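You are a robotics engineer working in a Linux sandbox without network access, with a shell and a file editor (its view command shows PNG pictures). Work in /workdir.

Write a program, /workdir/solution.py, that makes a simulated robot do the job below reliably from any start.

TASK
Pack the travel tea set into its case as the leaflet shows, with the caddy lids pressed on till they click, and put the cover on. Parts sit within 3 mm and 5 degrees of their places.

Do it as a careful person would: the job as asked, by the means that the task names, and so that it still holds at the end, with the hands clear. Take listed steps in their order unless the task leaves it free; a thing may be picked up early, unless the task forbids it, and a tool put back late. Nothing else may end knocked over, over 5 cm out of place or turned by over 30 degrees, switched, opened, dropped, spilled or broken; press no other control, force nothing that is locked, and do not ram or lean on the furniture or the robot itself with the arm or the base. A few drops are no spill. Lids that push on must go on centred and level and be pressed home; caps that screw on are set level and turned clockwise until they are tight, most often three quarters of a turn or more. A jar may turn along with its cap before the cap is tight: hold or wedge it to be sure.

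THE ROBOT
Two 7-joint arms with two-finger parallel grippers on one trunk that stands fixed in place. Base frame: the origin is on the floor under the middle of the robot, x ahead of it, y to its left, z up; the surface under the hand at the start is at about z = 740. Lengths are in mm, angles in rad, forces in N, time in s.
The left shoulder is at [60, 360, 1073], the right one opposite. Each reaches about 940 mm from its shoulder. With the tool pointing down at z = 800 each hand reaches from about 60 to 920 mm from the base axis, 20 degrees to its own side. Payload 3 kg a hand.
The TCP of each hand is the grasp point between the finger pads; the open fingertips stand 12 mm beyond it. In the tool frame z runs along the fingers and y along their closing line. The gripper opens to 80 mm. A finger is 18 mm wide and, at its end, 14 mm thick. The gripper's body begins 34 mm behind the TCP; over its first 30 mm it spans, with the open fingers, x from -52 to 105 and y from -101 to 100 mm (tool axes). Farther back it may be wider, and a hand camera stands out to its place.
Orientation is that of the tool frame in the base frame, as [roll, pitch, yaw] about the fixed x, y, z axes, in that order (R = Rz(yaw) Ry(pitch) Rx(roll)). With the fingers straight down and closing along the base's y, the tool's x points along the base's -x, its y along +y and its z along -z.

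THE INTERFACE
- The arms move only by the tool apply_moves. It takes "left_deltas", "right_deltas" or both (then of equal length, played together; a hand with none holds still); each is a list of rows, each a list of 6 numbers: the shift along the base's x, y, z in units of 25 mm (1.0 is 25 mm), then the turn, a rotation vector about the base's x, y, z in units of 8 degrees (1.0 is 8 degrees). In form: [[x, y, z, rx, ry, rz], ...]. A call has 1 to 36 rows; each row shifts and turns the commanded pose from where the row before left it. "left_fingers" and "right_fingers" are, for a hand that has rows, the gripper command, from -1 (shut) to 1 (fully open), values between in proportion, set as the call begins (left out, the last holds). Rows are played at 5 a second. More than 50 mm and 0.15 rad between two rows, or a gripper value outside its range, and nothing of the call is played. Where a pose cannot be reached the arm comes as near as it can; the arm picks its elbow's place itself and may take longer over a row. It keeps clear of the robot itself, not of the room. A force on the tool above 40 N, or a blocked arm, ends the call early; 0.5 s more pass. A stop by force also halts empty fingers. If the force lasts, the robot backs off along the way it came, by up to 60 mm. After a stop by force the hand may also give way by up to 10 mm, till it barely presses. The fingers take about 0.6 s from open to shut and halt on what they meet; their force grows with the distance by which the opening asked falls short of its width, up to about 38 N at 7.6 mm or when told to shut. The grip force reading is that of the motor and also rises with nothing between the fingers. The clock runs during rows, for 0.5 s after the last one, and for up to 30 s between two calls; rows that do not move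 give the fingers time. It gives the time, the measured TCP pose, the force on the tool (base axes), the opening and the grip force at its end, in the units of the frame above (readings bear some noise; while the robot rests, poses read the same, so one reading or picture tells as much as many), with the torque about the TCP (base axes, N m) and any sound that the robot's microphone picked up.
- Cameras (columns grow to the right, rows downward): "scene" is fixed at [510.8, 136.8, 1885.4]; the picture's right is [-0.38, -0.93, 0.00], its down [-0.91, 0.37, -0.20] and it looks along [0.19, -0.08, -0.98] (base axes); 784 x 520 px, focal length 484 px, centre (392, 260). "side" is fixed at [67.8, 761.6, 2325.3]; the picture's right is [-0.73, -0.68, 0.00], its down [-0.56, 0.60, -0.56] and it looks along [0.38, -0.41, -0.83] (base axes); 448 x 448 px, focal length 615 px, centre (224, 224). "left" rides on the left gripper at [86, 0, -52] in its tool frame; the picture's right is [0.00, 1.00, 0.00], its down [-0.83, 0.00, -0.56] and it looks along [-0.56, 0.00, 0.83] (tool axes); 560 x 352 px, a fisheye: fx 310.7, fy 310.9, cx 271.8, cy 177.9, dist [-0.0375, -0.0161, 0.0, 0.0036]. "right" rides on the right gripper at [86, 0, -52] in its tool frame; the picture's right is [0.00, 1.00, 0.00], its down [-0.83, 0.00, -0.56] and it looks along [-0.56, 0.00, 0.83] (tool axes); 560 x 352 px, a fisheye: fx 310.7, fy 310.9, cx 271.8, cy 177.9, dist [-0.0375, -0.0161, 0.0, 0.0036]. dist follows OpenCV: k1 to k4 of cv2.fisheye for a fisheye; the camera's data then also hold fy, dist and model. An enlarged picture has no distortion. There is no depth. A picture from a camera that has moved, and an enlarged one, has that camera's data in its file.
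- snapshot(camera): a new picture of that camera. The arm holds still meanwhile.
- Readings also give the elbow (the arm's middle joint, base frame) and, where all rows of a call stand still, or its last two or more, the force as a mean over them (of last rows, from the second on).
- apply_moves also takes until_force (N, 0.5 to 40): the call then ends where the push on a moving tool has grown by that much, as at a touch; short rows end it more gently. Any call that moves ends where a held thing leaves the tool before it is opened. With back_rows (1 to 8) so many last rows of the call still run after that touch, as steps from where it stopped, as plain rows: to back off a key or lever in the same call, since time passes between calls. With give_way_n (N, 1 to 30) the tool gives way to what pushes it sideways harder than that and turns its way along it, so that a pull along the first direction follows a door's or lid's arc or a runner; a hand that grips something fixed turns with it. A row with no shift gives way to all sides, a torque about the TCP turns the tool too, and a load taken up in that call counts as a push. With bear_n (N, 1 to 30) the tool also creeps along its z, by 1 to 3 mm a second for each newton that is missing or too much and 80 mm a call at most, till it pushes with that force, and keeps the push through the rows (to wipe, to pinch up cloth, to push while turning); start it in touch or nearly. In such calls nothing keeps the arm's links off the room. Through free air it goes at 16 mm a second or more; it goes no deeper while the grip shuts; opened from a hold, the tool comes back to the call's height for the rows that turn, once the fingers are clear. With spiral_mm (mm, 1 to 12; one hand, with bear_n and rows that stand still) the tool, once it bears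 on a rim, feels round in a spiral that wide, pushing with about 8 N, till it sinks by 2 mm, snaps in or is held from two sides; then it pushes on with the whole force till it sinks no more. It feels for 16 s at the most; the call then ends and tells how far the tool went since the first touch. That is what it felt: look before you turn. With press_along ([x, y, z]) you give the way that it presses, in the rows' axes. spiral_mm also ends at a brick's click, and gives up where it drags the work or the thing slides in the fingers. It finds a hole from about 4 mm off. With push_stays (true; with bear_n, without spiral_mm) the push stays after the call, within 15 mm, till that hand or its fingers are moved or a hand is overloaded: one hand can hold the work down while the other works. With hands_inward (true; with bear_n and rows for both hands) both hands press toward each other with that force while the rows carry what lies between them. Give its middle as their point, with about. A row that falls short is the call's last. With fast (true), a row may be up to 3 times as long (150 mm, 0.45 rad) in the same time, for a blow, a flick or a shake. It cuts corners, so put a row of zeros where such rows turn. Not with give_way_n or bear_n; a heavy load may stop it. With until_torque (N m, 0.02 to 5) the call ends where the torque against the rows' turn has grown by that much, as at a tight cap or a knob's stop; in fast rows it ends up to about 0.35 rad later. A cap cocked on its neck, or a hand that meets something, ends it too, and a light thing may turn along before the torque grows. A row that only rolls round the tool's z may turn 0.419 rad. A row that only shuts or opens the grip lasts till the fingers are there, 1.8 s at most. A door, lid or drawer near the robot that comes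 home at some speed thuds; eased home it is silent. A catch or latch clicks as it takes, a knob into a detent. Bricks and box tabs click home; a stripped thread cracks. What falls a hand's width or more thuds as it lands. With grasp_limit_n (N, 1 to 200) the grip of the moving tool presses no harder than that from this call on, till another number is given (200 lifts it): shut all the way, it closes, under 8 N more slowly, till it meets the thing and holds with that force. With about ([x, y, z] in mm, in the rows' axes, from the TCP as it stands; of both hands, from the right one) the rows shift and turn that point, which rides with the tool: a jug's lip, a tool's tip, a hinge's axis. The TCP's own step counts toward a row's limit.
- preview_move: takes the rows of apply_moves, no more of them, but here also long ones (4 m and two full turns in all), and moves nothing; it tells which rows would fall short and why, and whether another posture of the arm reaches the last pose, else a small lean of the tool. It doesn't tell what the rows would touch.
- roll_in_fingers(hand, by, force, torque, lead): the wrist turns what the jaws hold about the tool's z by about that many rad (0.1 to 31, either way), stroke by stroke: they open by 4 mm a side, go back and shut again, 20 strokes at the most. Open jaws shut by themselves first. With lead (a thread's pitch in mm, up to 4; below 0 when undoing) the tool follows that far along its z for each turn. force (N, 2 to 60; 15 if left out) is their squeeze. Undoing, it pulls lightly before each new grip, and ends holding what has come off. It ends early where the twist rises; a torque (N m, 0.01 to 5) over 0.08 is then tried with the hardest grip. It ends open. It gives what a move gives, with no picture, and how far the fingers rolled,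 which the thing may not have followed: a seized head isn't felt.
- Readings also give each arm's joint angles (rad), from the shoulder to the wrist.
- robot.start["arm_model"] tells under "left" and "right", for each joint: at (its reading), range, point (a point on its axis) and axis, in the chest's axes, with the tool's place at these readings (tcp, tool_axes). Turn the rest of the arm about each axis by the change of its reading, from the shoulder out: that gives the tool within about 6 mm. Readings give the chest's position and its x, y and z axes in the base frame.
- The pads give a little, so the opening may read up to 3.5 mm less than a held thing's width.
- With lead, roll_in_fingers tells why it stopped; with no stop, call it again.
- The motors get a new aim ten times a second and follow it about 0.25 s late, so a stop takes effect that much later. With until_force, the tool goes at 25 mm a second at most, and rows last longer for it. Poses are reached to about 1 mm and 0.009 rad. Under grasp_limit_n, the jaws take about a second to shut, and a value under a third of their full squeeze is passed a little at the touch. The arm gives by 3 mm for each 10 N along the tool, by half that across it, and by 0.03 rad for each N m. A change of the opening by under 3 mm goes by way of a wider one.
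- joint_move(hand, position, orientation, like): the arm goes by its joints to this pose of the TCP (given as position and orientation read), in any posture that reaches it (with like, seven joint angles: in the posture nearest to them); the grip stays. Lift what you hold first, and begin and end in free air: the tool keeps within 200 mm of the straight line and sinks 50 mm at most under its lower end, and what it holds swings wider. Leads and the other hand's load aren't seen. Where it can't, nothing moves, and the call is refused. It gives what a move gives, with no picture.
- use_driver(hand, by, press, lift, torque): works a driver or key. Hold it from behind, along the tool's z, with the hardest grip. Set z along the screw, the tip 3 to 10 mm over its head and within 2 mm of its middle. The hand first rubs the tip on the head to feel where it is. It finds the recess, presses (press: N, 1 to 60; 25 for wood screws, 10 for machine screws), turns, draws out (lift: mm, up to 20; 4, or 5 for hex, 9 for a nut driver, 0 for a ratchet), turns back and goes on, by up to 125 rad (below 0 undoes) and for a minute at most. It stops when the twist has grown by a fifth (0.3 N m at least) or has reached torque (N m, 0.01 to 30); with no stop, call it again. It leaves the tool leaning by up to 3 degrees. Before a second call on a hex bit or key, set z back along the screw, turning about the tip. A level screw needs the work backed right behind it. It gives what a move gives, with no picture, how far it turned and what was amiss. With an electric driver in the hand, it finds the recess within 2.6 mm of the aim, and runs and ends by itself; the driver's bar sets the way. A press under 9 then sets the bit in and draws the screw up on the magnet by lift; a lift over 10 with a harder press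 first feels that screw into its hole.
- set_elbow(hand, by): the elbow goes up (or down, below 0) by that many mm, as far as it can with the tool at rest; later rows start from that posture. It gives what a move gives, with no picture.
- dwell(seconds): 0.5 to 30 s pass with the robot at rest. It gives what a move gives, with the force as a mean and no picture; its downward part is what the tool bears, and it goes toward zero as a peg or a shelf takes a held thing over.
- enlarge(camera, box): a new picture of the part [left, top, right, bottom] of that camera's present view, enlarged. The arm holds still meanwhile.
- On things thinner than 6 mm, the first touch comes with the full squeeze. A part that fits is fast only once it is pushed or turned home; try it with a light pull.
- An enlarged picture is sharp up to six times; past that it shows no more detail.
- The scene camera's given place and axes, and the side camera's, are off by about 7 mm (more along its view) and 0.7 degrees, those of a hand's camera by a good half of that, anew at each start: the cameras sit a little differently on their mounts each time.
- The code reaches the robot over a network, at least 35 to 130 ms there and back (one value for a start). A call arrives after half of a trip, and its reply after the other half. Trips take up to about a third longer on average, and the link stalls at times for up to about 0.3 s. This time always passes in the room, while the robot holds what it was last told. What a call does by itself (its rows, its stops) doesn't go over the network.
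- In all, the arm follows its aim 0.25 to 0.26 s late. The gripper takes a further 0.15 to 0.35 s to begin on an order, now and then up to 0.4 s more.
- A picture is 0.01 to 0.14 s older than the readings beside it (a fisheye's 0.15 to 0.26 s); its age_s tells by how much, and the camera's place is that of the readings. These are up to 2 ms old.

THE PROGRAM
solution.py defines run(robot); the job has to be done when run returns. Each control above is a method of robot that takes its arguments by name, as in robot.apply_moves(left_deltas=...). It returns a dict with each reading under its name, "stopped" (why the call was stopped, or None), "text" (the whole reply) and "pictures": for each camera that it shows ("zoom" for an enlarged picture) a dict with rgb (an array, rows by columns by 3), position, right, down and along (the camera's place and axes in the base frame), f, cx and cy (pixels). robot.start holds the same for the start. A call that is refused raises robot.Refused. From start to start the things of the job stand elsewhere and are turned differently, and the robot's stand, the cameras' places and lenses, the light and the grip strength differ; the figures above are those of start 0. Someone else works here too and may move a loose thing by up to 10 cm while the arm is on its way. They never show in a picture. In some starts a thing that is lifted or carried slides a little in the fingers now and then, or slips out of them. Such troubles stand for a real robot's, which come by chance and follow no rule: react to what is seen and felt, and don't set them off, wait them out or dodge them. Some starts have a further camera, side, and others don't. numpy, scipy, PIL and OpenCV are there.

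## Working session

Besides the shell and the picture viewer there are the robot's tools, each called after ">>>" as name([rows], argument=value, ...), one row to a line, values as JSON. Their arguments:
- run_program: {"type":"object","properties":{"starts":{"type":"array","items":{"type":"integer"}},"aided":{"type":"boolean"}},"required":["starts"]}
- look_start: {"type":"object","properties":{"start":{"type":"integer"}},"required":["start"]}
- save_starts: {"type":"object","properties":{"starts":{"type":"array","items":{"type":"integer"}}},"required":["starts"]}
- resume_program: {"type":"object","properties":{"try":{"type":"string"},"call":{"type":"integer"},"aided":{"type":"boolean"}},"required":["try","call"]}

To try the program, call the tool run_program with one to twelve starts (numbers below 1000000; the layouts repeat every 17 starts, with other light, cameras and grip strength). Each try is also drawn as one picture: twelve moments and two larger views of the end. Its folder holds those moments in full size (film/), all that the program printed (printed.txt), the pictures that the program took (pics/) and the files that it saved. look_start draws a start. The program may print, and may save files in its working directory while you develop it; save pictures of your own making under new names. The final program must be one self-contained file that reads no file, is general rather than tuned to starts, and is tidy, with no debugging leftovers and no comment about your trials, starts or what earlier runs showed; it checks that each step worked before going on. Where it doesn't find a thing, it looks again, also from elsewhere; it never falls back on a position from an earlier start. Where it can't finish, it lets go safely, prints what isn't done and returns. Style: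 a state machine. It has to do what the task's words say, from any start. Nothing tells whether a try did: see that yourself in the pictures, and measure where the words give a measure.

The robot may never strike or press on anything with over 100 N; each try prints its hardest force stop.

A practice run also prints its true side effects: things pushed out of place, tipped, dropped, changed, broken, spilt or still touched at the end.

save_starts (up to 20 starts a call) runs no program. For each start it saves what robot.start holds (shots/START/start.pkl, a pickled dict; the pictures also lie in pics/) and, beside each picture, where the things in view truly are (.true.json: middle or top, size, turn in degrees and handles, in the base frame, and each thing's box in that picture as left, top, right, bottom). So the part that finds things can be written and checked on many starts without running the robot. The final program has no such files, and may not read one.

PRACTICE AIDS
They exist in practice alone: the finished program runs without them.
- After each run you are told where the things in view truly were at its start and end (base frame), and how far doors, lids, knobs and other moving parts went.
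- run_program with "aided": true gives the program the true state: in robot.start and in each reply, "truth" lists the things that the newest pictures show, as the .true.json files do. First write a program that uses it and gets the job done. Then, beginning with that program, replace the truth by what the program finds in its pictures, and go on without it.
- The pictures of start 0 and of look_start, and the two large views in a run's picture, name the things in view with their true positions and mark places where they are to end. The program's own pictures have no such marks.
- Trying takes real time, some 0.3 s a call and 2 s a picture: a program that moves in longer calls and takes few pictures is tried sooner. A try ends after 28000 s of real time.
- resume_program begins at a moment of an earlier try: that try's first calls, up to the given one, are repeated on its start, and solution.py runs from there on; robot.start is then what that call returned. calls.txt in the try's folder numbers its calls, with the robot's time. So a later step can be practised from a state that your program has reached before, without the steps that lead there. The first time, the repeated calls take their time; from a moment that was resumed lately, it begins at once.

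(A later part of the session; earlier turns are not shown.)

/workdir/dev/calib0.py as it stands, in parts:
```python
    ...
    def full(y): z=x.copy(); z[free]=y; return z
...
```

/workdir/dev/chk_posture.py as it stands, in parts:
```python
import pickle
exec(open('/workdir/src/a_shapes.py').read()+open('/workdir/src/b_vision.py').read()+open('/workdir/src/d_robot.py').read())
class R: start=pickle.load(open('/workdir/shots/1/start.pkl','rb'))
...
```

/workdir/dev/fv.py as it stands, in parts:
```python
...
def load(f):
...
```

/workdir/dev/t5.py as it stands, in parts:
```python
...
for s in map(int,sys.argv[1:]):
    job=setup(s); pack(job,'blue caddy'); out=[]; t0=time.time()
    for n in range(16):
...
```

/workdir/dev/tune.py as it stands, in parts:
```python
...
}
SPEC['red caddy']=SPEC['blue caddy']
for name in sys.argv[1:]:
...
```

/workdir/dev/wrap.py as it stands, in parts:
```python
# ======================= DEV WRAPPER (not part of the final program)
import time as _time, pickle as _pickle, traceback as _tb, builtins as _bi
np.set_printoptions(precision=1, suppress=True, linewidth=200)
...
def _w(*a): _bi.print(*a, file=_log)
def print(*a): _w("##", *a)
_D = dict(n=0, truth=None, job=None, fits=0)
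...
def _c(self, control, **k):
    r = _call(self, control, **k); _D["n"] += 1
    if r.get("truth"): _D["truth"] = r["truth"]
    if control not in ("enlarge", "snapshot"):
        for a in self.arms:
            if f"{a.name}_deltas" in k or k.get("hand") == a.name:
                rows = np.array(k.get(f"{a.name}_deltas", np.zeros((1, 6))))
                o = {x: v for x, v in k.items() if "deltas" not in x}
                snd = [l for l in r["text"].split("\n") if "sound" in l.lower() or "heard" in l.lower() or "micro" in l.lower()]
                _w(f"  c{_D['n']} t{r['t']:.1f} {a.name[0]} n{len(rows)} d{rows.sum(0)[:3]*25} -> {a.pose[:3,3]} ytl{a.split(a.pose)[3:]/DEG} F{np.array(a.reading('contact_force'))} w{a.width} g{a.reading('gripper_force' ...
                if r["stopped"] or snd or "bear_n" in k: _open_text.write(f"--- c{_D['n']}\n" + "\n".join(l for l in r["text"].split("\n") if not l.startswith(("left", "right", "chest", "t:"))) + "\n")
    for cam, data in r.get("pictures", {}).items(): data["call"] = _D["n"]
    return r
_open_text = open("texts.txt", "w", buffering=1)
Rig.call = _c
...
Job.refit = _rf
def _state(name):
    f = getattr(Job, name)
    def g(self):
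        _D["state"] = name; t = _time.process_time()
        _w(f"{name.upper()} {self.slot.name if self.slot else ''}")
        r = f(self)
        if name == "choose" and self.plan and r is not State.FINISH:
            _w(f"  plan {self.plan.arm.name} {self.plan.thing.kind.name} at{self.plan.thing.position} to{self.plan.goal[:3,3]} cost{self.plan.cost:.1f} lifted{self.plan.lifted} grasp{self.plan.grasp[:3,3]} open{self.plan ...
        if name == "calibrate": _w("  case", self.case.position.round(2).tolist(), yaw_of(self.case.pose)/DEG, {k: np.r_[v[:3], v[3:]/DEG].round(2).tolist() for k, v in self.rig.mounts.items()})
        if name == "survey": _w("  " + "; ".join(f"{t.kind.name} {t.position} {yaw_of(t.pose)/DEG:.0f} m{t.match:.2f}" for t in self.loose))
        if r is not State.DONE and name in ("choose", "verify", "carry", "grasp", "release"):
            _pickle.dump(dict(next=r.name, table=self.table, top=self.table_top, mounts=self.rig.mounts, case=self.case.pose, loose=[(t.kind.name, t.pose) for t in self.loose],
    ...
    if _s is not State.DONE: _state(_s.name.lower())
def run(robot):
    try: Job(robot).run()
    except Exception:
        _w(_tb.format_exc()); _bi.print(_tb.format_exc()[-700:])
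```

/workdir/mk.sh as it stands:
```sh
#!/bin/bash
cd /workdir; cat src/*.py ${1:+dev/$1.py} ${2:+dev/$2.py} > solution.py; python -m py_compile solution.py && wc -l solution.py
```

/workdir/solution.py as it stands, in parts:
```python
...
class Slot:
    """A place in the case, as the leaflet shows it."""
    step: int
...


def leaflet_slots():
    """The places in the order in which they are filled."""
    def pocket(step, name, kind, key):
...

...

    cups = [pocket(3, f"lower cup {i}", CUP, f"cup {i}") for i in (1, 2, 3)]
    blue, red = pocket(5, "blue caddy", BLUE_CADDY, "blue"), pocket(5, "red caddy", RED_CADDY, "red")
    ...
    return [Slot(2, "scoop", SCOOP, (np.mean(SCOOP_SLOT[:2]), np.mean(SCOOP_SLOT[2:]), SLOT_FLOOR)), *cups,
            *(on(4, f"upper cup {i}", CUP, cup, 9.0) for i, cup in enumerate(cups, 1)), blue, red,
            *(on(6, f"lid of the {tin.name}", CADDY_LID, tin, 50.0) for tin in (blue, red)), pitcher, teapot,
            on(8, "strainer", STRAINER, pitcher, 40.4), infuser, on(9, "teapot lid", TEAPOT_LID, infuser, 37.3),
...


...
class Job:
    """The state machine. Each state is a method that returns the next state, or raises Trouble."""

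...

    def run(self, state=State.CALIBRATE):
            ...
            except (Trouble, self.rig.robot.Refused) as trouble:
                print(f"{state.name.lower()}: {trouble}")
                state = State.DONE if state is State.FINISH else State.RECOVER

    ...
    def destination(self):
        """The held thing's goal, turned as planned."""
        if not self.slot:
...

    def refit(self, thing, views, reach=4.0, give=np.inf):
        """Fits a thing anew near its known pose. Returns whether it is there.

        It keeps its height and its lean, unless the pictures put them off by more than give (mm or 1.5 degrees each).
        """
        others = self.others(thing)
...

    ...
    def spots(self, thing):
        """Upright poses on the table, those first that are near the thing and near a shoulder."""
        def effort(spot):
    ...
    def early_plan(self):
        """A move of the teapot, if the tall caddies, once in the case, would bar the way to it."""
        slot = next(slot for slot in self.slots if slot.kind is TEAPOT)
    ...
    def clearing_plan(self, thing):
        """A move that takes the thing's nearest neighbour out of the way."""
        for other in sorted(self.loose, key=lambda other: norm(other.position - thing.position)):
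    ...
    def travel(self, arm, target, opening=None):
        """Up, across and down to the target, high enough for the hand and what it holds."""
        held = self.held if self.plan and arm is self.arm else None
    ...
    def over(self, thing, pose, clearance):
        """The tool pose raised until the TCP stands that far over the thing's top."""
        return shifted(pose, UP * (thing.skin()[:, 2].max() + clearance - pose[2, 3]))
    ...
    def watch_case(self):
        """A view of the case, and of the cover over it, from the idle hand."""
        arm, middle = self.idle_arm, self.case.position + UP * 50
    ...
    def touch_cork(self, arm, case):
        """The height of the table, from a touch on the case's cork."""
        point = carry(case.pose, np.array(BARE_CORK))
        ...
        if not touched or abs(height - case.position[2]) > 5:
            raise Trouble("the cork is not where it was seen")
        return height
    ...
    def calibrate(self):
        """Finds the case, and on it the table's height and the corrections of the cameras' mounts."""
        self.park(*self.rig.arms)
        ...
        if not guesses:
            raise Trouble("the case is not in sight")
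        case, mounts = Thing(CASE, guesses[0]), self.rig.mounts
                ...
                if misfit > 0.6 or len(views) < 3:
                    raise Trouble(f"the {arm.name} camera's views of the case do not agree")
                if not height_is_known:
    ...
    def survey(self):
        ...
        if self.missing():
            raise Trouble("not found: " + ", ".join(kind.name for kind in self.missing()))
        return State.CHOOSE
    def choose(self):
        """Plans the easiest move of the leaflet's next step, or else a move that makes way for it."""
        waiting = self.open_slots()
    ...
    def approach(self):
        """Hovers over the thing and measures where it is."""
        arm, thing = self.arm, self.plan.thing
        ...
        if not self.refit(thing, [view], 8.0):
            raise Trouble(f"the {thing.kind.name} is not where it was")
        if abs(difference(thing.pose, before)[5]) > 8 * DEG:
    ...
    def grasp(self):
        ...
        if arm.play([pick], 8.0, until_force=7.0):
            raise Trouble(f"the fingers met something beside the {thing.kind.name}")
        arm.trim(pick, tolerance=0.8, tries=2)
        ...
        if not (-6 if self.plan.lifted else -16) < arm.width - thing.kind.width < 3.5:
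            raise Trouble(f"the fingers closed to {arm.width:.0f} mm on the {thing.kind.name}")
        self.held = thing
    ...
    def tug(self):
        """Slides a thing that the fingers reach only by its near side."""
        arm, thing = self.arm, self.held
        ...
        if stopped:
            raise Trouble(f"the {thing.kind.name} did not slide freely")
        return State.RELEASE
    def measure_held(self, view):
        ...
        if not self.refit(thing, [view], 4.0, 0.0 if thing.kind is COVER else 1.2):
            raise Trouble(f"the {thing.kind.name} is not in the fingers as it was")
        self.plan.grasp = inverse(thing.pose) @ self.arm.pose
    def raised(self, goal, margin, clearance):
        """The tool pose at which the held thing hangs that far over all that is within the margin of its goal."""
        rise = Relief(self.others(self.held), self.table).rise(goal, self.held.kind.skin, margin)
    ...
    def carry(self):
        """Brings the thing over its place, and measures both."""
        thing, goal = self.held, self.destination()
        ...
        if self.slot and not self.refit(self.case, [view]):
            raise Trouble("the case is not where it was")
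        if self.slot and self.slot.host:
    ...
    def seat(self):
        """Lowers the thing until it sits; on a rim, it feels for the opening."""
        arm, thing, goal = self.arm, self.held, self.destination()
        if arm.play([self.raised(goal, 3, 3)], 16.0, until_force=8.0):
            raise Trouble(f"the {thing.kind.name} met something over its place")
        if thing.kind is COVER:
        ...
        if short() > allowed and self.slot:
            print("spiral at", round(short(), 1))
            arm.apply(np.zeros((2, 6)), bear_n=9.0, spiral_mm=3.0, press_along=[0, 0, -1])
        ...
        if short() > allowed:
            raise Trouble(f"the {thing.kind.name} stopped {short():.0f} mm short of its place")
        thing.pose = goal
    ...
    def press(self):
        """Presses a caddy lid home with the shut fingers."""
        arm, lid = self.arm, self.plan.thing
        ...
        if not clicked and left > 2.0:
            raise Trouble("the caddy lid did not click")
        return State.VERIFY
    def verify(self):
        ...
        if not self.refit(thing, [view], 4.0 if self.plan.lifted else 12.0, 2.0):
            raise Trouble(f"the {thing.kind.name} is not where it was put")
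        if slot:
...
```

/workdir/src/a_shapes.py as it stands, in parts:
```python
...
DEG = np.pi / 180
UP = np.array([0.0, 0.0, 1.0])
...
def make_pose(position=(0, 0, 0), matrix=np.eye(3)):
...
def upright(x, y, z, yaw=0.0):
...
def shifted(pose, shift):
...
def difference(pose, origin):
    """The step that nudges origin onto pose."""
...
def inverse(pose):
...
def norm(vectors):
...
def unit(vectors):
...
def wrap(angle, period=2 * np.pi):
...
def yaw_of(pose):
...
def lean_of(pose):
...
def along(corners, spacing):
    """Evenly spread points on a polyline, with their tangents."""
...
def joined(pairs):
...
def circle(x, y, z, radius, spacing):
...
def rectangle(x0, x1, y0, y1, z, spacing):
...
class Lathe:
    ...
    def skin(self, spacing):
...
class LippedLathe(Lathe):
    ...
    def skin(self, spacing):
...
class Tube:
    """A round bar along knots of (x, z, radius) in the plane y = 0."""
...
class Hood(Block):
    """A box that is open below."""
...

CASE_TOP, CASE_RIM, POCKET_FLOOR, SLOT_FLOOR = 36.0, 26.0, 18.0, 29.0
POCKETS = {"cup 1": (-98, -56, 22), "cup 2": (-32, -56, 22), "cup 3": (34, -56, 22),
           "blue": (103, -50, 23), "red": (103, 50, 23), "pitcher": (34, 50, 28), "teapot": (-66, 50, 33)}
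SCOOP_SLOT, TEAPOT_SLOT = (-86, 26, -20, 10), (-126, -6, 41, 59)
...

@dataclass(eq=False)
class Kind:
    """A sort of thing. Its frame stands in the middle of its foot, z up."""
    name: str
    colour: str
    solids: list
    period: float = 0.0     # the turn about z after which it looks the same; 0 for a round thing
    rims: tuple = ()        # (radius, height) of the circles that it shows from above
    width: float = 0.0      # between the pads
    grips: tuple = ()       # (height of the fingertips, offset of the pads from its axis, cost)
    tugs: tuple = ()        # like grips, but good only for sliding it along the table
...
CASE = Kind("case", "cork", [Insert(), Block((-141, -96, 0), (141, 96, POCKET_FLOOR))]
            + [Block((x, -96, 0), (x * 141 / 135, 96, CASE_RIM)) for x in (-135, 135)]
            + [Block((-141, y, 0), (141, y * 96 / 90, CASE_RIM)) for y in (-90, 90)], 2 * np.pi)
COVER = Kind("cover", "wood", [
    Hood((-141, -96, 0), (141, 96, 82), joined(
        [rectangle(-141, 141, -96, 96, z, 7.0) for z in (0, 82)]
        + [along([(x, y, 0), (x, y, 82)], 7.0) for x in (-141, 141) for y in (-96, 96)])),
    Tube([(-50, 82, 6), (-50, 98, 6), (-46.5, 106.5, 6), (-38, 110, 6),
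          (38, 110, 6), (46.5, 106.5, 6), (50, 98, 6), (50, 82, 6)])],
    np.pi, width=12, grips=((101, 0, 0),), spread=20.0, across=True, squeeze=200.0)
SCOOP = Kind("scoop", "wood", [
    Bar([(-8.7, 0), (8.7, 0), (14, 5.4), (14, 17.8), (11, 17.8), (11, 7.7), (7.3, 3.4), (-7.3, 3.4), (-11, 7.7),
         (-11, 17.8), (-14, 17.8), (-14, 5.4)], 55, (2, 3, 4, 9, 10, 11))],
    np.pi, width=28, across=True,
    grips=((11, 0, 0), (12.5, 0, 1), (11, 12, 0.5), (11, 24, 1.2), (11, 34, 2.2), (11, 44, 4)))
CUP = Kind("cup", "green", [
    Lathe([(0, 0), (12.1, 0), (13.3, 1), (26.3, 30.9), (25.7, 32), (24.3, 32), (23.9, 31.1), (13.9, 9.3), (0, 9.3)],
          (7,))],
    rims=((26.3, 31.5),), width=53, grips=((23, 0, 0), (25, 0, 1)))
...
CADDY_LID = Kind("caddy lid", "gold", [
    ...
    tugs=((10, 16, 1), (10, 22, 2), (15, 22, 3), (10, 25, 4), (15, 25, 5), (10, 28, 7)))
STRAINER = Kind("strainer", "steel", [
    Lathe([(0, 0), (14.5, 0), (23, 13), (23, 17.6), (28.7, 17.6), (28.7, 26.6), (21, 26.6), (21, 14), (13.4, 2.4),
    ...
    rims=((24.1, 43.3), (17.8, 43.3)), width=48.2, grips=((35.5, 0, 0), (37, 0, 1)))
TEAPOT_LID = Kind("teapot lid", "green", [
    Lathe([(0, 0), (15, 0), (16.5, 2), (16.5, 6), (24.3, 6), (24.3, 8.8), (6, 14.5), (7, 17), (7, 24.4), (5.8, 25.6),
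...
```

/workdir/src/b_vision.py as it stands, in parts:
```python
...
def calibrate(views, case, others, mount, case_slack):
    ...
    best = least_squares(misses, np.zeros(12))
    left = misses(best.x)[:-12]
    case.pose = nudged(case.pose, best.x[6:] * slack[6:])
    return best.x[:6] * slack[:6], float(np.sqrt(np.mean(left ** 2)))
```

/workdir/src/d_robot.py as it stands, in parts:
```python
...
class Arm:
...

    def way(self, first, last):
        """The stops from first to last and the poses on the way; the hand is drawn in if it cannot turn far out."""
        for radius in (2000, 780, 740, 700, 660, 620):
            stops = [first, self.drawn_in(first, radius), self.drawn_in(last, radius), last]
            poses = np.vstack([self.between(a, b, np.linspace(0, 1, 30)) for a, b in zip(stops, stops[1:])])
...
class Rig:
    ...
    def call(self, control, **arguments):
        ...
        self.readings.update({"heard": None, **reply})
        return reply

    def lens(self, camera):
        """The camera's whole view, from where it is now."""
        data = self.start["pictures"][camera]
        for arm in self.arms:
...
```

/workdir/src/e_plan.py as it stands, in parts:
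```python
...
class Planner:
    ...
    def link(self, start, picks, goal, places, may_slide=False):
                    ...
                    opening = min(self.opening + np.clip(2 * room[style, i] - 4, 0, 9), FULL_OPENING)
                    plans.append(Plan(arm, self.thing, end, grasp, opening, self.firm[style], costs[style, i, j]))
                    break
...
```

```bash
cd /workdir && cp -r src tmp/src_before_recover && python - <<'E'
p='src/a_shapes.py'; s=open(p).read()
s=s.replace("CASE_TOP, CASE_RIM, POCKET_FLOOR, SLOT_FLOOR = 36.0, 26.0, 18.0, 29.0","CASE_TOP, CASE_RIM, POCKET_FLOOR, SLOT_FLOOR, COVER_TOP = 36.0, 26.0, 18.0, 29.0, 80.5")
s=s.replace("""    Hood((-141, -96, 0), (141, 96, 82), joined(
        [rectangle(-141, 141, -96, 96, z, 7.0) for z in (0, 82)]
        + [along([(x, y, 0), (x, y, 82)], 7.0) for x in (-141, 141) for y in (-96, 96)])),
    Tube([(-50, 82, 6), (-50, 98, 6), (-46.5, 106.5, 6), (-38, 110, 6),
          (38, 110, 6), (46.5, 106.5, 6), (50, 98, 6), (50, 82, 6)])],""","""    Hood((-141, -96, 0), (141, 96, COVER_TOP), joined(
        [rectangle(-141, 141, -96, 96, z, 7.0) for z in (0, COVER_TOP)]
        + [along([(x, y, 0), (x, y, COVER_TOP)], 7.0) for x in (-141, 141) for y in (-96, 96)])),
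    Tube([(-50, COVER_TOP, 6), (-50, 98, 6), (-46.5, 106.5, 6), (-38, 110, 6),
          (38, 110, 6), (46.5, 106.5, 6), (50, 98, 6), (50, COVER_TOP, 6)])],""")
open(p,'w').write(s)

p='src/b_vision.py'; s=open(p).read()
s=s.replace("""    left = misses(best.x)[:-12]
    case.pose""","""    left = misses(best.x)[:-12]
    if norm(best.x[:6]) > 7:
        return mount, np.inf
    case.pose""")
open(p,'w').write(s)

p='src/e_plan.py'; s=open(p).read()
s=s.replace('''@dataclass
class Plan:
    arm: Arm
    thing: Thing
    goal: np.ndarray        # the thing's pose at the end
    grasp: np.ndarray       # the tool's pose in the thing's frame
    opening: float          # of the fingers as they come down round the thing
    lifted: bool            # else it slides along the table
    cost: float
''','''class Manner(Enum):
    LIFT = auto()
    TUG = auto()            # pinched by its near side, it slides along the table
    DRAG = auto()           # it slides under the fingertips that press on it


@dataclass
class Plan:
    arm: Arm
    thing: Thing
    goal: np.ndarray        # the thing's pose at the end
    grasp: np.ndarray       # the tool's pose in the thing's frame
    opening: float          # of the fingers as they come down round the thing
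    manner: Manner
    cost: float
    pick: np.ndarray = None     # the tool's pose when it took hold
    attempts: int = 0           # to seat the thing
''')
s=s.replace("""                    plans.append(Plan(arm, self.thing, end, grasp, opening, self.firm[style], costs[style, i, j]))""","""                    manner = Manner.LIFT if self.firm[style] else Manner.TUG
                    plans.append(Plan(arm, self.thing, end, grasp, opening, manner, costs[style, i, j]))""")
open(p,'w').write(s)

p='src/d_robot.py'; s=open(p).read()
s=s.replace('''    def way(self, first, last):
        """The stops from first to last and the poses on the way; the hand is drawn in if it cannot turn far out."""
        for radius in (2000, 780, 740, 700, 660, 620):
''','''    def way(self, first, last, wide_load=False):
        """The stops from first to last and the poses on the way.

        The hand is drawn in first if it cannot turn far out, or if its load would sweep the back of the table.
        """
        for radius in (2000, 780, 740, 700, 660, 620)[wide_load:]:
''')
open(p,'w').write(s)
E
cat > src/f_job.py <<'E'


# ---------------------------------------------------------------- the job

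TABLE = 740.0       # about; it is measured by touch
FINGERTIP = np.array([0.0, 0.0, 12.0])
BARE_CORK = (-110.0, 5.0, CASE_TOP)
TOLERANCE = (3.0, 5 * DEG)
MOST_TROUBLES = 6   # in a row, with nothing packed in between


@dataclass(eq=False)
class Slot:
    """A place in the case, as the leaflet shows it."""
    step: int
    name: str
    kind: Kind
    place: tuple            # x, y and z in the case's frame
    host: "Slot" = None     # the slot whose thing it rests on
    play: float = 0.0       # how far off its host's middle it may be set
    thing: Thing = None     # what has been packed there
    corrections: int = 0    # how often it was set anew


def leaflet_slots():
    """The places in the order in which they are filled."""
    def pocket(step, name, kind, key):
        return Slot(step, name, kind, (*POCKETS[key][:2], POCKET_FLOOR))

    def on(step, name, kind, host, height, play=0.0):
        return Slot(step, name, kind, tuple(np.add(host.place, UP * height)), host, play)

    cups = [pocket(3, f"lower cup {i}", CUP, f"cup {i}") for i in (1, 2, 3)]
    blue, red = pocket(5, "blue caddy", BLUE_CADDY, "blue"), pocket(5, "red caddy", RED_CADDY, "red")
    pitcher, teapot = pocket(7, "pitcher", PITCHER, "pitcher"), pocket(7, "teapot", TEAPOT, "teapot")
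    infuser = on(8, "infuser", INFUSER, teapot, 15.5, 0.7)
    return [Slot(2, "scoop", SCOOP, (np.mean(SCOOP_SLOT[:2]), np.mean(SCOOP_SLOT[2:]), SLOT_FLOOR)), *cups,
            *(on(4, f"upper cup {i}", CUP, cup, 9.0, 1.0) for i, cup in enumerate(cups, 1)), blue, red,
            *(on(6, f"lid of the {tin.name}", CADDY_LID, tin, 50.0) for tin in (blue, red)), pitcher, teapot,
            on(8, "strainer", STRAINER, pitcher, 40.0, 0.6), infuser,
            on(9, "teapot lid", TEAPOT_LID, infuser, 37.5, 0.7), Slot(10, "cover", COVER, (0, 0, CASE_RIM))]


class State(Enum):
    CALIBRATE = auto()
    SURVEY = auto()
    CHOOSE = auto()
    APPROACH = auto()
    GRASP = auto()
    TUG = auto()
    DRAG = auto()
    CARRY = auto()
    SEAT = auto()
    RELEASE = auto()
    PRESS = auto()
    VERIFY = auto()
    INSPECT = auto()
    RECOVER = auto()
    PUT_BACK = auto()
    FINISH = auto()
    DONE = auto()


def surroundings(point, radius, height):
    return np.vstack([circle(*point[:2], point[2] + z, radius, radius / 3)[0] for z in (0, height)])


class Job:
    """The state machine. Each state is a method that returns the next state, or raises Trouble."""

    def __init__(self, robot):
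        self.rig, self.slots, self.table = Rig(robot), leaflet_slots(), TABLE
        self.case, self.loose, self.table_top = None, [], None
        self.slot = self.plan = self.held = None
        self.troubles, self.clicked, self.inspected = 0, False, False

    def run(self, state=State.CALIBRATE):
        while state is not State.DONE:
            try:
                state = getattr(self, state.name.lower())()
            except (Trouble, self.rig.robot.Refused) as trouble:
                print(f"{state.name.lower()}: {trouble}")
                self.troubles += 1
                if state is State.FINISH:
                    state = State.DONE
                else:
                    state = State.RECOVER if self.troubles <= MOST_TROUBLES else State.FINISH
        left = [slot.name for slot in self.slots if not slot.thing or self.misfit(slot, slot.thing) > 1]
        print("Not done: " + ", ".join(left) if left else "The tea set is packed and the cover is on.")

    # ---- what is where

    @property
    def arm(self):
        return self.plan.arm

    @property
    def idle_arm(self):
        return next(arm for arm in self.rig.arms if arm is not self.arm)

    def open_slots(self):
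        return [slot for slot in self.slots if not slot.thing]

    def packed(self):
        return [slot.thing for slot in self.slots if slot.thing]

    def others(self, *but):
        return [thing for thing in [self.case, *self.packed(), *self.loose] if thing and thing not in but]

    def missing(self):
        wanted = [slot.kind for slot in self.open_slots()]
        for thing in self.loose:
            wanted.remove(thing.kind)
        return wanted

    def is_holding(self):
        return bool(self.held) and -6 < self.arm.width - self.held.kind.width < 3.5

    def misfit(self, slot, thing):
        """How far the thing is from the slot's place, as a share of what is allowed."""
        miss = inverse(self.case.pose @ upright(*slot.place)) @ thing.pose
        turn = abs(wrap(yaw_of(miss), thing.kind.period)) if thing.kind.period else 0.0
        return max(norm(miss[:3, 3]) / TOLERANCE[0], max(lean_of(miss), turn) / TOLERANCE[1])

    def goal(self, slot):
        """The slot's place, or the nearest to it that its host allows."""
        goal = self.case.pose @ upright(*slot.place)
        if slot.host and slot.host.thing:
            aside = (carry(slot.host.thing.pose, UP * slot.host.kind.height) - goal[:3, 3]) * (1, 1, 0)
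            goal = shifted(goal, unit(aside) * max(norm(aside) - slot.play, 0))
        return goal

    def destination(self):
        """The held thing's goal, turned as planned."""
        if not self.slot:
            return self.plan.goal
        goal = self.goal(self.slot)
        spin = yaw_of(self.plan.goal) - yaw_of(goal)
        period = self.held.kind.period
        return goal @ upright(0, 0, 0, spin - wrap(spin, period) if period else spin)

    def place(self, thing, pose):
        """Notes a thing's new pose; the case takes its contents along."""
        if thing is self.case:
            for content in self.packed():
                content.pose = pose @ inverse(thing.pose) @ content.pose
        thing.pose = pose

    def refit(self, thing, views, reach=4.0, give=np.inf):
        """Fits a thing anew near its known pose. Returns whether it is there.

        It keeps its height and its lean, unless the pictures put them off by more than give (mm or 1.5 degrees each).
        """
        others = self.others(thing)
        near, far = Thing(thing.kind, thing.pose), Thing(thing.kind, thing.pose)
        slide(far, views[0], others, reach, max(0.5, reach / 8))
        best = near if fit(near, views, others) > fit(far, views, others) - 0.02 else far
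        free = Thing(thing.kind, best.pose)
        if fit(free, views, others, FREE, (3.0, 2.0, 1.2, 0.7, 0.5)) < 0.45 and best.match < 0.45:
            return False
        change = difference(free.pose, best.pose)
        self.last_change = (change, best.match, free.match)
        if max(abs(change[2]), norm(change[3:5]) / (1.5 * DEG)) > give and free.match > best.match + 0.03 * give:
            best = free
        self.place(thing, best.pose)
        thing.match = best.match
        return True

    def find_case_again(self, search):
        """Follows the case if it has been moved."""
        if self.refit(self.case, [search.view], 8.0):
            return
        for guess in search.guesses(CASE):
            turn = wrap(yaw_of(guess) - yaw_of(self.case.pose), np.pi)
            self.place(self.case, upright(*guess[:3, 3], yaw_of(self.case.pose) + turn))
            moved = Thing(CASE, self.case.pose)
            search.settle(moved, self.packed())
            self.place(self.case, moved.pose)
            if self.refit(self.case, [search.view]):
                return
        raise Trouble("the case is not in sight")

    # ---- plans

    def planner(self, thing, others=None):
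        return Planner(self.rig.arms, thing, others or self.others(thing), self.table)

    def spots(self, thing):
        """Upright poses on the table, those first that are near the thing and near a shoulder."""
        def effort(spot):
            return norm(spot - thing.position) + min(norm(spot[:2] - arm.shoulder[:2]) for arm in self.rig.arms) / 2

        places = [spot for spot in workspace_grid(self.table, 25.0).reshape(-1, 3)
                  if cv2.pointPolygonTest(self.table_top, tuple(spot[:2]), True) > 0]
        turns = np.array([0, -25, 25, -50, 50] if thing.kind.period else [0]) * DEG
        return [upright(*spot, yaw_of(thing.pose) + turn) for spot in sorted(places, key=effort) for turn in turns]

    def candidates(self, slot):
        goal = self.goal(slot)[:3, 3]
        return sorted((thing for thing in self.loose if thing.kind is slot.kind), key=lambda t: norm(t.position - goal))

    def early_plan(self):
        """A move of the teapot, if the tall caddies, once in the case, would bar the way to it."""
        slot = next(slot for slot in self.slots if slot.kind is TEAPOT)
        earlier = [s for s in self.slots[:self.slots.index(slot)] if not s.thing]
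        teapot, goal = self.candidates(slot)[0], self.goal(slot)
        staying = [thing for thing in self.others(teapot) if thing not in self.loose
                   or all(thing.kind is not s.kind for s in earlier)]
        later = self.planner(teapot, staying + [Thing(s.kind, self.goal(s)) for s in earlier])
        late = later.direct(goal) or later.by_way_of(self.spots(teapot), goal)
        if late and late.cost < 16:
            return None
        early = self.planner(teapot).by_way_of(self.spots(teapot), goal, later)
        return early if early and (not late or early.cost < late.cost - 2) else None

    def clearing_plan(self, thing):
        """A move that takes the thing's nearest neighbour out of the way."""
        for other in sorted(self.loose, key=lambda other: norm(other.position - thing.position)):
            if other is not thing and other.kind is not COVER and norm(other.position - thing.position) < 190:
                goal = self.goal(next(slot for slot in self.open_slots() if slot.kind is other.kind))
                spots = [spot for spot in self.spots(other) if norm(spot[:3, 3] - thing.position) > 210]
                plan = self.planner(other).by_way_of(spots, goal)
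                if plan:
                    return plan
        return None

    def drag_plan(self, cover):
        """A pull on the cover's top that brings its handle within reach."""
        arm = min(self.rig.arms, key=lambda arm: norm(arm.shoulder - cover.position))
        inward = (arm.shoulder - cover.position) * (1, 1, 0)
        axes = tool_axes(arm.bearing(cover.position), -26 * DEG)
        tool = make_pose(cover.position + 74 * unit(inward) + UP * COVER_TOP - axes @ FINGERTIP, axes)
        if norm(inward) < 880 or not arm.reaches(tool):
            return None
        goal = shifted(cover.pose, inward - 850 * unit(inward))
        return Plan(arm, cover, goal, inverse(cover.pose) @ tool, 0.0, Manner.DRAG, 0.0)

    # ---- moves and looks

    def travel(self, arm, target, opening=None):
        """Up, across and down to the target, high enough for the hand and what it holds."""
        held = self.held if self.plan and arm is self.arm else None
        relief = Relief(self.others(held), self.table)
        points = hand_points(arm.width if held else FULL_OPENING)
        if held:
            points = np.vstack([points, carry(inverse(self.plan.grasp), held.kind.skin)])
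        stops, path = arm.way(arm.pose, target, bool(held) and held.kind is COVER)
        level = (path[:, 2, 3] + relief.rise(path, points, 16)).max() + 12
        stops = [shifted(stop, UP * max(level - stop[2, 3], 0)) for stop in stops]
        arm.move(*stops, target, opening=opening, stride=32.0 if held else 46.0, rest=2)

    def park(self, *arms):
        for arm in arms:
            if norm(arm.pose[:3, 3] - arm.home()[:3, 3]) > 20:
                lifted = shifted(arm.pose, UP * max(self.table + 170 - arm.pose[2, 3], 0))
                arm.move(*arm.way(lifted, arm.home())[0], opening=FULL_OPENING, rest=0)

    def let_go(self):
        """Opens the fingers a little and draws them straight up."""
        arm, thing = self.arm, self.plan.thing
        arm.grip(max(arm.width, thing.kind.width) + thing.kind.spread)
        self.held = None
        arm.move(self.over(thing, arm.pose, 45), stride=20.0, rest=2)

    def over(self, thing, pose, clearance):
        """The tool pose raised until the TCP stands that far over the thing's top."""
        return shifted(pose, UP * (thing.skin()[:, 2].max() + clearance - pose[2, 3]))

    def raised(self, goal, margin, clearance):
        """The tool pose at which the held thing hangs that far over all that is within the margin of its goal."""
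        rise = Relief(self.others(self.held), self.table).rise(goal, self.held.kind.skin, margin)
        return shifted(goal, UP * (rise + clearance)) @ self.plan.grasp

    def look_around(self, point, radius, height):
        return self.rig.look(self.arm.name, surroundings(point, radius, height))

    def watch_case(self):
        """A view of the case, and of the cover over it, from the idle hand."""
        arm, middle = self.idle_arm, self.case.position + UP * 50
        viewpoint = arm.viewpoint(middle, 420.0, tool_axes(-arm.side * 45 * DEG, -15 * DEG))
        if norm(viewpoint[:3, 3] - arm.pose[:3, 3]) > 15:
            arm.move(viewpoint, opening=FULL_OPENING, rest=2)
        return self.rig.look(arm.name, surroundings(self.case.position, 175.0, 170.0))

    def views_of_case(self, arm, case, stands):
        """Pictures of the case; a stand is the hand's turn, tilt and lean, its aim aside and its distance."""
        views = []
        for turn, tilt, lean, aside, distance in stands:
            axes = tool_axes(arm.bearing(case.position) - arm.side * turn * DEG, tilt * DEG, lean * DEG)
            pose = arm.viewpoint(case.position + UP * CASE_TOP + aside * axes[:, 1] * (1, 1, 0), distance, axes)
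            if arm.reaches(pose, 15):
                arm.move(pose, rest=2)
                views.append(self.rig.look(arm.name, case.middle + 1.2 * (case.skin() - case.middle)))
        return views

    def touch_cork(self, arm, case):
        """The height of the table, from a touch on the case's cork."""
        point = carry(case.pose, np.array(BARE_CORK))
        pose = make_pose(point + UP * (FINGERTIP[2] + 8), tool_axes(arm.bearing(point)))
        arm.move(shifted(arm.drawn_in(pose, 760), UP * 130), shifted(pose, UP * 90), pose, opening=0.0)
        touched = arm.play([shifted(pose, -UP * 14)], 1.3, until_force=4.0)
        height = carry(arm.pose, FINGERTIP)[2] - CASE_TOP
        if not touched or abs(height - case.position[2]) > 5:
            raise Trouble("the cork is not where it was seen")
        return height

    def look_for_missing(self):
        """Searches the table from the hands' cameras for what the scene camera did not show."""
        for arm in self.rig.arms:
            for target in np.array([(760, 360, 0), (880, 130, 0)]) * (1, arm.side, 0) + UP * self.table:
                if self.missing():
                    arm.move(arm.viewpoint(target, 380.0, tool_axes(arm.bearing(target), 15 * DEG)), rest=2)
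                    view = self.rig.look(arm.name, surroundings(target, 230.0, 60.0))
                    self.loose += Search(view, self.table).find(self.missing(), self.others())
            self.park(arm)

    # ---- the states

    def calibrate(self):
        """Finds the case, and on it the table's height and the corrections of the cameras' mounts."""
        self.park(*self.rig.arms)
        scene = View(self.rig.call("snapshot", camera="scene")["pictures"]["scene"], self.rig.mounts["scene"])
        guesses = Search(scene, self.table).guesses(CASE)
        if not guesses:
            raise Trouble("the case is not in sight")
        case, mounts = Thing(CASE, guesses[0]), self.rig.mounts
        for arm in self.rig.arms:
            views = self.views_of_case(arm, case, ((-40, -8, 0, 0, 280), (10, 0, -22, -110, 270), (10, 0, 22, 110, 270),
                                                   (90, 0, 14 * arm.side, 0, 260), (160, 18, 0, 0, 230)))
            for height_is_known in (False, True) if arm is self.rig.arms[0] else (True,):
                slack = [30, 30, 1e-6 if height_is_known else 5, 1e-6, 1e-6, 0.1]
                mount, misfit = calibrate(views, case, [], mounts[arm.name], slack)
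                if misfit > 0.6 or len(views) < 3:
                    raise Trouble(f"the {arm.name} camera's views of the case do not agree")
                if not height_is_known:
                    self.table = case.pose[2, 3] = self.touch_cork(arm, case)
            mounts[arm.name] = mount
            self.park(arm)
        view = self.rig.panorama(case.middle + 1.3 * (case.skin() - case.middle))
        mounts["scene"], misfit = calibrate([view], case, [], mounts["scene"], np.full(6, 1e-6))
        if misfit > 1.0:
            raise Trouble("the scene camera's view of the case does not agree")
        self.case = case
        return State.SURVEY

    def survey(self):
        """Finds the case and every thing that is still to be packed."""
        self.park(*self.rig.arms)
        search = Search(self.rig.panorama(workspace_grid(self.table, 20.0).reshape(-1, 3)), self.table)
        self.loose = []
        self.find_case_again(search)
        self.loose = search.find(self.missing(), self.others())
        self.look_for_missing()
        if self.table_top is None:
            self.table_top = cv2.convexHull(np.float32([thing.position[:2] for thing in self.others()]))
        if self.missing():
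            raise Trouble("not found: " + ", ".join(kind.name for kind in self.missing()))
        return State.CHOOSE

    def choose(self):
        """Plans the easiest move of the leaflet's next step, or else a move that makes way for it."""
        waiting, self.slot, self.plan = self.open_slots(), None, None
        if not waiting:
            return State.FINISH
        if waiting[0].kind is COVER and not self.inspected:
            return State.INSPECT
        due = list({slot.kind: slot for slot in reversed(waiting) if slot.step == waiting[0].step}.values())[::-1]
        pairs = [(thing, slot) for slot in due for thing in self.candidates(slot)[:2]]
        astray = [(thing, slot) for thing, slot in pairs if overlaps(thing, [self.case])]
        if waiting[0].kind is BLUE_CADDY and len(due) == 2 and not astray:
            self.plan = self.early_plan()
            if self.plan:
                return State.APPROACH
        pairs = astray or pairs
        options = [(self.planner(thing).direct(self.goal(slot)), slot) for thing, slot in pairs]
        options = [option for option in options if option[0]]
        thing, slot = pairs[0]
        if thing.kind is COVER:
            options = options or [(self.drag_plan(thing), None)]
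        elif all(plan.cost > 12 for plan, _ in options):
            detour = self.planner(thing).by_way_of(self.spots(thing), self.goal(slot))
            options.append((detour or (None if options else self.clearing_plan(thing)), None))
        options = [option for option in options if option[0]]
        if not options:
            raise Trouble(f"no way to take the {slot.name}")
        self.plan, self.slot = min(options, key=lambda option: option[0].cost)
        return State.APPROACH

    def approach(self):
        """Hovers over the thing and measures where it is."""
        arm, thing = self.arm, self.plan.thing
        self.park(self.idle_arm)
        self.travel(arm, self.over(thing, thing.pose @ self.plan.grasp, 45), self.plan.opening)
        view, before = self.look_around(thing.position, thing.kind.radius + 20, thing.kind.height), thing.pose
        if thing.kind in (TEAPOT, PITCHER):
            swivel(thing, view, self.others(thing), np.r_[-12:13:3, 168:193:3] * DEG, 5, 1.0)
        if not self.refit(thing, [view], 8.0):
            raise Trouble(f"the {thing.kind.name} is not where it was")
        if abs(difference(thing.pose, before)[5]) > 8 * DEG:
            return State.CHOOSE
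        return State.DRAG if self.plan.manner is Manner.DRAG else State.GRASP

    def grasp(self):
        """Comes down round the thing and shuts the fingers."""
        arm, thing, plan = self.arm, self.plan.thing, self.plan
        pick = thing.pose @ plan.grasp
        above = self.over(thing, pick, 16)
        arm.move(above)
        arm.trim(above, tolerance=0.8, tries=2)
        if arm.play([pick], 8.0, until_force=7.0):
            raise Trouble(f"the fingers met something beside the {thing.kind.name}")
        arm.trim(pick, tolerance=0.8, tries=2)
        plan.pick, plan.grasp = arm.pose, inverse(thing.pose) @ arm.pose
        arm.grip(0.0, 6, grasp_limit_n=thing.kind.squeeze)
        if not (-6 if plan.manner is Manner.LIFT else -16) < arm.width - thing.kind.width < 3.5:
            raise Trouble(f"the fingers closed to {arm.width:.0f} mm on the {thing.kind.name}")
        self.held = thing
        return State.CARRY if plan.manner is Manner.LIFT else State.TUG

    def tug(self):
        """Slides a thing that the fingers reach only by its near side."""
        arm, thing = self.arm, self.held
        stopped = arm.play([shifted(self.plan.goal, UP) @ self.plan.grasp], 6.0, until_force=12.0)
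        moved = arm.pose @ inverse(self.plan.grasp)
        thing.pose = upright(*moved[:2, 3], self.table, yaw_of(moved))
        if stopped:
            self.let_go()
            raise Trouble(f"the {thing.kind.name} did not slide freely")
        return State.RELEASE

    def drag(self):
        """Presses the shut fingers on the cover's top and draws it nearer."""
        arm, cover = self.arm, self.plan.thing
        touch, pull = cover.pose @ self.plan.grasp, self.plan.goal[:3, 3] - cover.position
        arm.move(shifted(touch, UP * 16))
        if not arm.play([shifted(touch, -UP * 4)], 3.0, until_force=4.0):
            raise Trouble("the cover's top is not where it was seen")
        count = int(norm(pull) / 5) + 1
        arm.apply([np.r_[pull / count, 0, 0, 0] / ROW_UNITS] * count, bear_n=14.0, press_along=[0, 0, -1])
        arm.move(shifted(arm.pose, UP * 60))
        self.troubles += 1
        return State.SURVEY

    def carry(self):
        """Brings the thing over its place, and measures both."""
        arm, thing, goal = self.arm, self.held, self.destination()
        self.travel(arm, self.raised(goal, 30, 20) if thing.kind is COVER else self.raised(goal, 8, 14))
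        height = arm.pose[2, 3] - goal[2, 3] + 10
        view = self.watch_case() if thing.kind is COVER else self.look_around(goal[:3, 3], 85.0, height)
        self.plan.attempts += 1
        thing.pose = arm.pose @ inverse(self.plan.grasp)
        if not self.is_holding() or not self.refit(thing, [view], 4.0, 0.0 if thing.kind is COVER else 1.2):
            raise Trouble(f"the {thing.kind.name} is not in the fingers as it was")
        self.plan.grasp = inverse(thing.pose) @ arm.pose
        if self.slot and not self.refit(self.case, [view]):
            raise Trouble("the case is not where it was")
        if self.slot and self.slot.host:
            self.refit(self.slot.host.thing, [view], 2.0)
        return State.SEAT

    def seat(self):
        """Lowers the thing until it sits; on a rim, it feels for the opening."""
        arm, thing, goal = self.arm, self.held, self.destination()
        foot = inverse(self.plan.grasp)[:3, 3]

        def short():
            return carry(arm.pose, foot)[2] - goal[2, 3]

        def lower(to):
            return arm.play([shifted(arm.pose, UP * (to - short()))], 5.0, until_force=6.0)

        if arm.play([self.raised(goal, 3, 3)], 16.0, until_force=8.0):
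            raise Trouble(f"the {thing.kind.name} met something over its place")
        arm.trim(self.raised(goal, 3, 3), foot, turn=(0.25 if thing.kind is COVER else 0.9) * DEG)
        if self.slot and self.slot.play and not lower(3.0):
            arm.trim(shifted(goal, UP * 3) @ self.plan.grasp, foot, turn=2 * DEG, tries=2)
        lower(-2.5)
        self.clicked = bool(self.rig.readings["heard"])
        allowed = 6.5 if thing.kind is CADDY_LID else 2.2
        if short() > allowed and self.slot:
            print("spiral at", round(short(), 1))
            arm.apply(np.zeros((2, 6)), bear_n=9.0, spiral_mm=3.0, press_along=[0, 0, -1])
            self.clicked = bool(self.rig.readings["heard"])
        print(self.slot and self.slot.name, "short", round(short(), 1))
        if short() > allowed:
            raise Trouble(f"the {thing.kind.name} stopped {short():.0f} mm short of its place")
        thing.pose = goal
        return State.RELEASE

    def release(self):
        self.let_go()
        return State.PRESS if self.slot and self.slot.kind is CADDY_LID and not self.clicked else State.VERIFY

    def press(self):
        """Presses a caddy lid home with the shut fingers."""
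        arm, lid = self.arm, self.plan.thing
        home = make_pose(carry(lid.pose, UP * lid.kind.height) + FINGERTIP, tool_axes(arm.split(arm.pose)[3]))
        arm.move(shifted(home, UP * 14), opening=0.0, rest=3)
        arm.trim(shifted(home, UP * 14), FINGERTIP, 0.7)
        arm.play([shifted(arm.pose, -UP * 29)], 2.0, until_force=36.0)
        clicked, left = self.rig.readings["heard"], arm.pose[2, 3] - home[2, 3]
        print("press", clicked, round(left, 1))
        arm.move(shifted(home, UP * 45), opening=60.0, rest=2)
        if not clicked and left > 2.0:
            raise Trouble("the caddy lid did not click")
        return State.VERIFY

    def verify(self):
        """Looks whether the thing sits in its place; one that is off stays loose and is set anew."""
        thing, slot = self.plan.thing, self.slot
        view = self.watch_case() if thing.kind is COVER else self.look_around(thing.position, 75.0, thing.kind.height)
        if slot and thing.kind is not COVER:
            self.refit(self.case, [view])
        if not self.refit(thing, [view], 4.0 if self.plan.manner is Manner.LIFT else 12.0, 2.0):
            raise Trouble(f"the {thing.kind.name} is not where it was put")
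        if not slot:
            return State.CHOOSE
        miss = inverse(self.case.pose @ upright(*slot.place)) @ thing.pose
        print(slot.name, miss[:3, 3].round(1), round(lean_of(miss) / DEG, 1), round(yaw_of(miss) / DEG, 1), round(thing.match, 2))
        if self.misfit(slot, thing) > (1.0 if thing.kind in (CADDY_LID, COVER) else 0.8) and slot.corrections < 2:
            print("correct", slot.name)
            slot.corrections += 1
        else:
            self.loose.remove(thing)
            slot.thing, self.troubles = thing, 0
        return State.CHOOSE

    def inspect(self):
        """Looks over all that is packed before the cover hides it."""
        arm = self.rig.arms[0]
        self.park(*self.rig.arms[1:])
        arm.move(shifted(arm.pose, UP * max(self.table + 200 - arm.pose[2, 3], 0)), opening=FULL_OPENING)
        views = self.views_of_case(arm, self.case, ((10, 0, 0, 0, 270), (160, 18, 0, 0, 240)))
        self.refit(self.case, views)
        for slot in self.slots[:-1]:
            ok = self.refit(slot.thing, views, 3.0, 2.0)
            print("inspect", slot.name, ok, round(slot.thing.match, 2), round(self.misfit(slot, slot.thing), 2))
        self.inspected = True
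        return State.CHOOSE

    def recover(self):
        """Tries once more to seat what is still held, or else puts it back; frees an empty hand."""
        if self.is_holding():
            return State.CARRY if self.plan.attempts < 2 and self.troubles < MOST_TROUBLES else State.PUT_BACK
        self.held = None
        for arm in self.rig.arms:
            if arm.pose[2, 3] < self.table + 150:
                arm.move(shifted(arm.pose, UP * 60), stride=20.0)
        return State.SURVEY if self.case else State.CALIBRATE

    def put_back(self):
        """Sets the held thing down where it was taken."""
        self.travel(self.arm, shifted(self.plan.pick, UP * 25))
        self.arm.play([shifted(self.plan.pick, -UP * 4)], 5.0, until_force=6.0)
        self.held.pose = self.arm.pose @ inverse(self.plan.grasp)
        self.let_go()
        return State.SURVEY

    def finish(self):
        """Leaves the hands empty and clear."""
        if self.is_holding():
            self.put_back()
        self.park(*self.rig.arms)
        return State.DONE


def run(robot):
    Job(robot).run()
E
python - <<'E'
p='/workdir/dev/wrap.py'; s=open(p).read()
s=s.replace("lifted{self.plan.lifted}","{self.plan.manner.name}")
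s=s.replace("""        r = f(self)
""","""        if name == "grasp" and _D["truth"] and not os.environ.get("NOSNAP"): self.rig.call("snapshot", camera="scene")
        if name == "survey" or name == "recover": _dump(self, name)
        r = f(self)
""")
i=s.index("        if r is not State.DONE and name in"); j=s.index("        return r\n    setattr")
s=s[:i]+"""        if name in ("verify", "inspect"): _dump(self, name)
"""+s[j:]
s=s.replace("def _state(name):","""def _dump(self, name):
    if self.case: _pickle.dump(dict(table=self.table, top=self.table_top, mounts=self.rig.mounts, case=self.case.pose, loose=[(t.kind.name, t.pose) for t in self.loose],
        packed=[s.thing.pose if s.thing else None for s in self.slots]), open(f"s{_D['n']:03d}_{name}.pkl", "wb"))
_pan = Rig.panorama
def _pn(self, *a, **k):
    v = _pan(self, *a, **k); _pickle.dump((dict(v.data, rgb=cv2.imencode(".png", v.data["rgb"])[1]), self.mounts["scene"]), open(f"p{_D['n']:03d}.pkl", "wb")); return v
Rig.panorama = _pn
def _state(name):""")
s=s.replace("import time as _time,","import os, time as _time,")
s=s.replace("""    if r.get("truth"): _D["truth"] = r["truth"]
""","""    if r.get("truth"):
        _D["truth"] = r["truth"]; _open_truth.write(repr((_D["n"], r["truth"])) + "\\n")
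        if k.get("camera") == "scene" and control == "snapshot":
            for x in r["truth"]:
                c = np.array(x.get("centre", x.get("top", (0, 0, 0))), float); old = _D.setdefault("seen", {}).setdefault(x["name"], [])
                if _D["n"] > 4 and old and min(norm(c - o) for o in old) > 5 and not (_D["job"] and _D["job"].case and overlaps(Thing(CUP, upright(*c)), [_D["job"].case]) and x["name"] != "tea case"): _w("  TRUTH new place", x["name"], c)
                old.append(c)
""")
s=s.replace('_open_text = open(','_open_truth = open("truth.txt", "w", buffering=1)\n_open_text = open(')
s=s.replace("""        _D["state"] = name;""","""        _D["state"] = name; _D["job"] = self;""")
s=s.replace("""def run(robot):
    try: Job(robot).run()""","""def run(robot):
    _pickle.dump({k: v for k, v in robot.start.items()}, open("start.pkl", "wb"))
    try: Job(robot).run()""")
open(p,'w').write(s)
E
cat > dev/drvR.py <<'E'
# resume driver: /workdir/tmp/resume.json = {"run":..., "state": pkl name, "next": state, "start": optional pkl}
import json as _json
def run(robot):
    try:
        cfg = _json.load(open("/workdir/tmp/resume.json")); d = f"/workdir/runs/{cfg['run']}/"
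        now, first = robot.start, _pickle.load(open(cfg.get("start") or d + "start.pkl", "rb")); _pickle.dump(first, open("start.pkl", "wb"))
        class R:
            start, Refused = first, robot.Refused
            def __getattr__(self, n): return getattr(robot, n)
        job = Job(R()); job.rig.readings.update(now); job.rig.call("dwell", seconds=0.5); _D["n"] += cfg.get("call", 0)
        s = _pickle.load(open(d + cfg["state"], "rb")); K = {k.name: k for k in list(globals().values()) if isinstance(k, Kind)}
        job.table, job.table_top = s["table"], s["top"]; job.rig.mounts.update(s["mounts"]); job.case = Thing(CASE, s["case"])
        job.loose = [Thing(K[n], p) for n, p in s["loose"]]
        for sl, p in zip(job.slots, s["packed"]): sl.thing = None if p is None else Thing(sl.kind, p)
        exec(cfg.get("code", ""), globals(), dict(job=job))
        job.run(State[cfg["next"]])
    except Exception:
        _w(_tb.format_exc()); _bi.print(_tb.format_exc()[-700:])
E
ls runs/013_start0/s*.pkl | tail -2
echo '{"run":"013_start0","state":"s301_verify.pkl","next":"SURVEY","start":"/workdir/shots/0/start.pkl","call":305}' > tmp/resume.json; ./mk.sh wrap drvR; python -c "
import json;print(json.load(open('/workdir/shots/0/pics/000_scene.true.json')))" | cut -c1-600
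```

```text
runs/013_start0/s284_verify.pkl
runs/013_start0/s301_verify.pkl
1814 solution.py
{'time_s': 0.0, 'things': [{'name': 'tea case', 'centre': [787.0, -55.0, 758.0], 'size': [282.0, 192.0, 36.0], 'yaw': -91.0, 'tilt': 0, 'foot_top_z': [740.0, 776.0], 'box': [352, 167, 491, 282]}, {'name': 'small teapot', 'centre': [946.0, -303.0, 765.0], 'size': [116.0, 63.0, 50.0], 'yaw': -47.0, 'tilt': 0, 'foot_top_z': [740.0, 790.0], 'box': [475, 106, 502, 149]}, {'name': 'tall infuser', 'centre': [937.0, -440.0, 761.0], 'size': [47.0, 47.0, 43.0], 'yaw': -89.0, 'tilt': 0, 'foot_top_z': [740.0, 783.0], 'box': [529, 101, 551, 125]}, {'name': 'small teapot lid', 'centre': [812.0, -280.0, 753.
```

>>> resume_program(try="013_start0", call=305)

```text
start 0: the program ran to its end; ended at 765 s after 62 calls; force stops 0; side effects: none; picture: runs/015_start0/film.png
truly, at the start (base frame, mm): tea case middle [787.0, -55.0, 758.0], turned -91.0 degrees; small teapot middle [946.0, -303.0, 765.0], turned -47.0 degrees; tall infuser middle [937.0, -440.0, 761.0], turned -89.0 degrees; small teapot lid middle [812.0, -280.0, 753.0], turned -81.0 degrees; tea pitcher middle [818.0, -369.0, 769.0], turned -96.0 degrees; shallow strainer middle [794.0, -505.0, 753.0], turned -85.0 degrees; tasting cup middle [675.0, 156.0, 756.0], turned -106.0 degrees; tasting cup middle [667.0, 232.0, 756.0], turned -91.0 degrees; tasting cup middle [637.0, 335.0, 756.0], turned -119.0 degrees; tasting cup middle [771.0, 141.0, 756.0], turned -77.0 degrees; tasting cup middle [748.0, 249.0, 756.0], turned -73.0 degrees; tasting cup middle [757.0, 343.0, 756.0], turned -92.0 degrees; red tea caddy middle [637.0, -174.0, 769.0], turned -100.0 degrees; blue tea caddy middle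 [736.0, -296.0, 769.0], turned -114.0 degrees; tea scoop middle [682.0, -457.0, 749.0], turned 1.0 degrees; case cover middle [925.0, 250.0, 799.0], turned -90.0 degrees
truly, at the end (base frame, mm): tea case middle [787.0, -55.0, 758.0], turned -91.0 degrees; small teapot middle [838.0, 11.0, 783.0], turned -94.0 degrees; tall infuser middle [1018.0, -452.0, 761.0], turned -91.0 degrees; small teapot lid middle [836.0, 8.0, 815.0], turned -102.0 degrees; tea pitcher middle [836.0, -92.0, 787.0], turned -93.0 degrees; shallow strainer middle [801.0, -527.0, 753.0], turned -89.0 degrees; tasting cup middle [734.0, 45.0, 774.0], turned -114.0 degrees; tasting cup middle [732.0, -22.0, 774.0], turned -107.0 degrees; tasting cup middle [732.0, -21.0, 783.0], turned -144.0 degrees; tasting cup middle [730.0, -88.0, 783.0], turned -108.0 degrees; tasting cup middle [730.0, -89.0, 774.0], turned -142.0 degrees; tasting cup middle [734.0, 45.0, 783.0], turned -116.0 degrees; red tea caddy middle [835.0, -159.0, 787.0], turned -101.0 degrees; blue tea caddy middle [735.0, -159.0, 787.0], turned -100.0 degrees; tea scoop middle [782.0, -25.0, 778.0], turned 89.0 degrees; case cover middle [787.0, -55.0, 825.0], turned -91.0 degrees
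```

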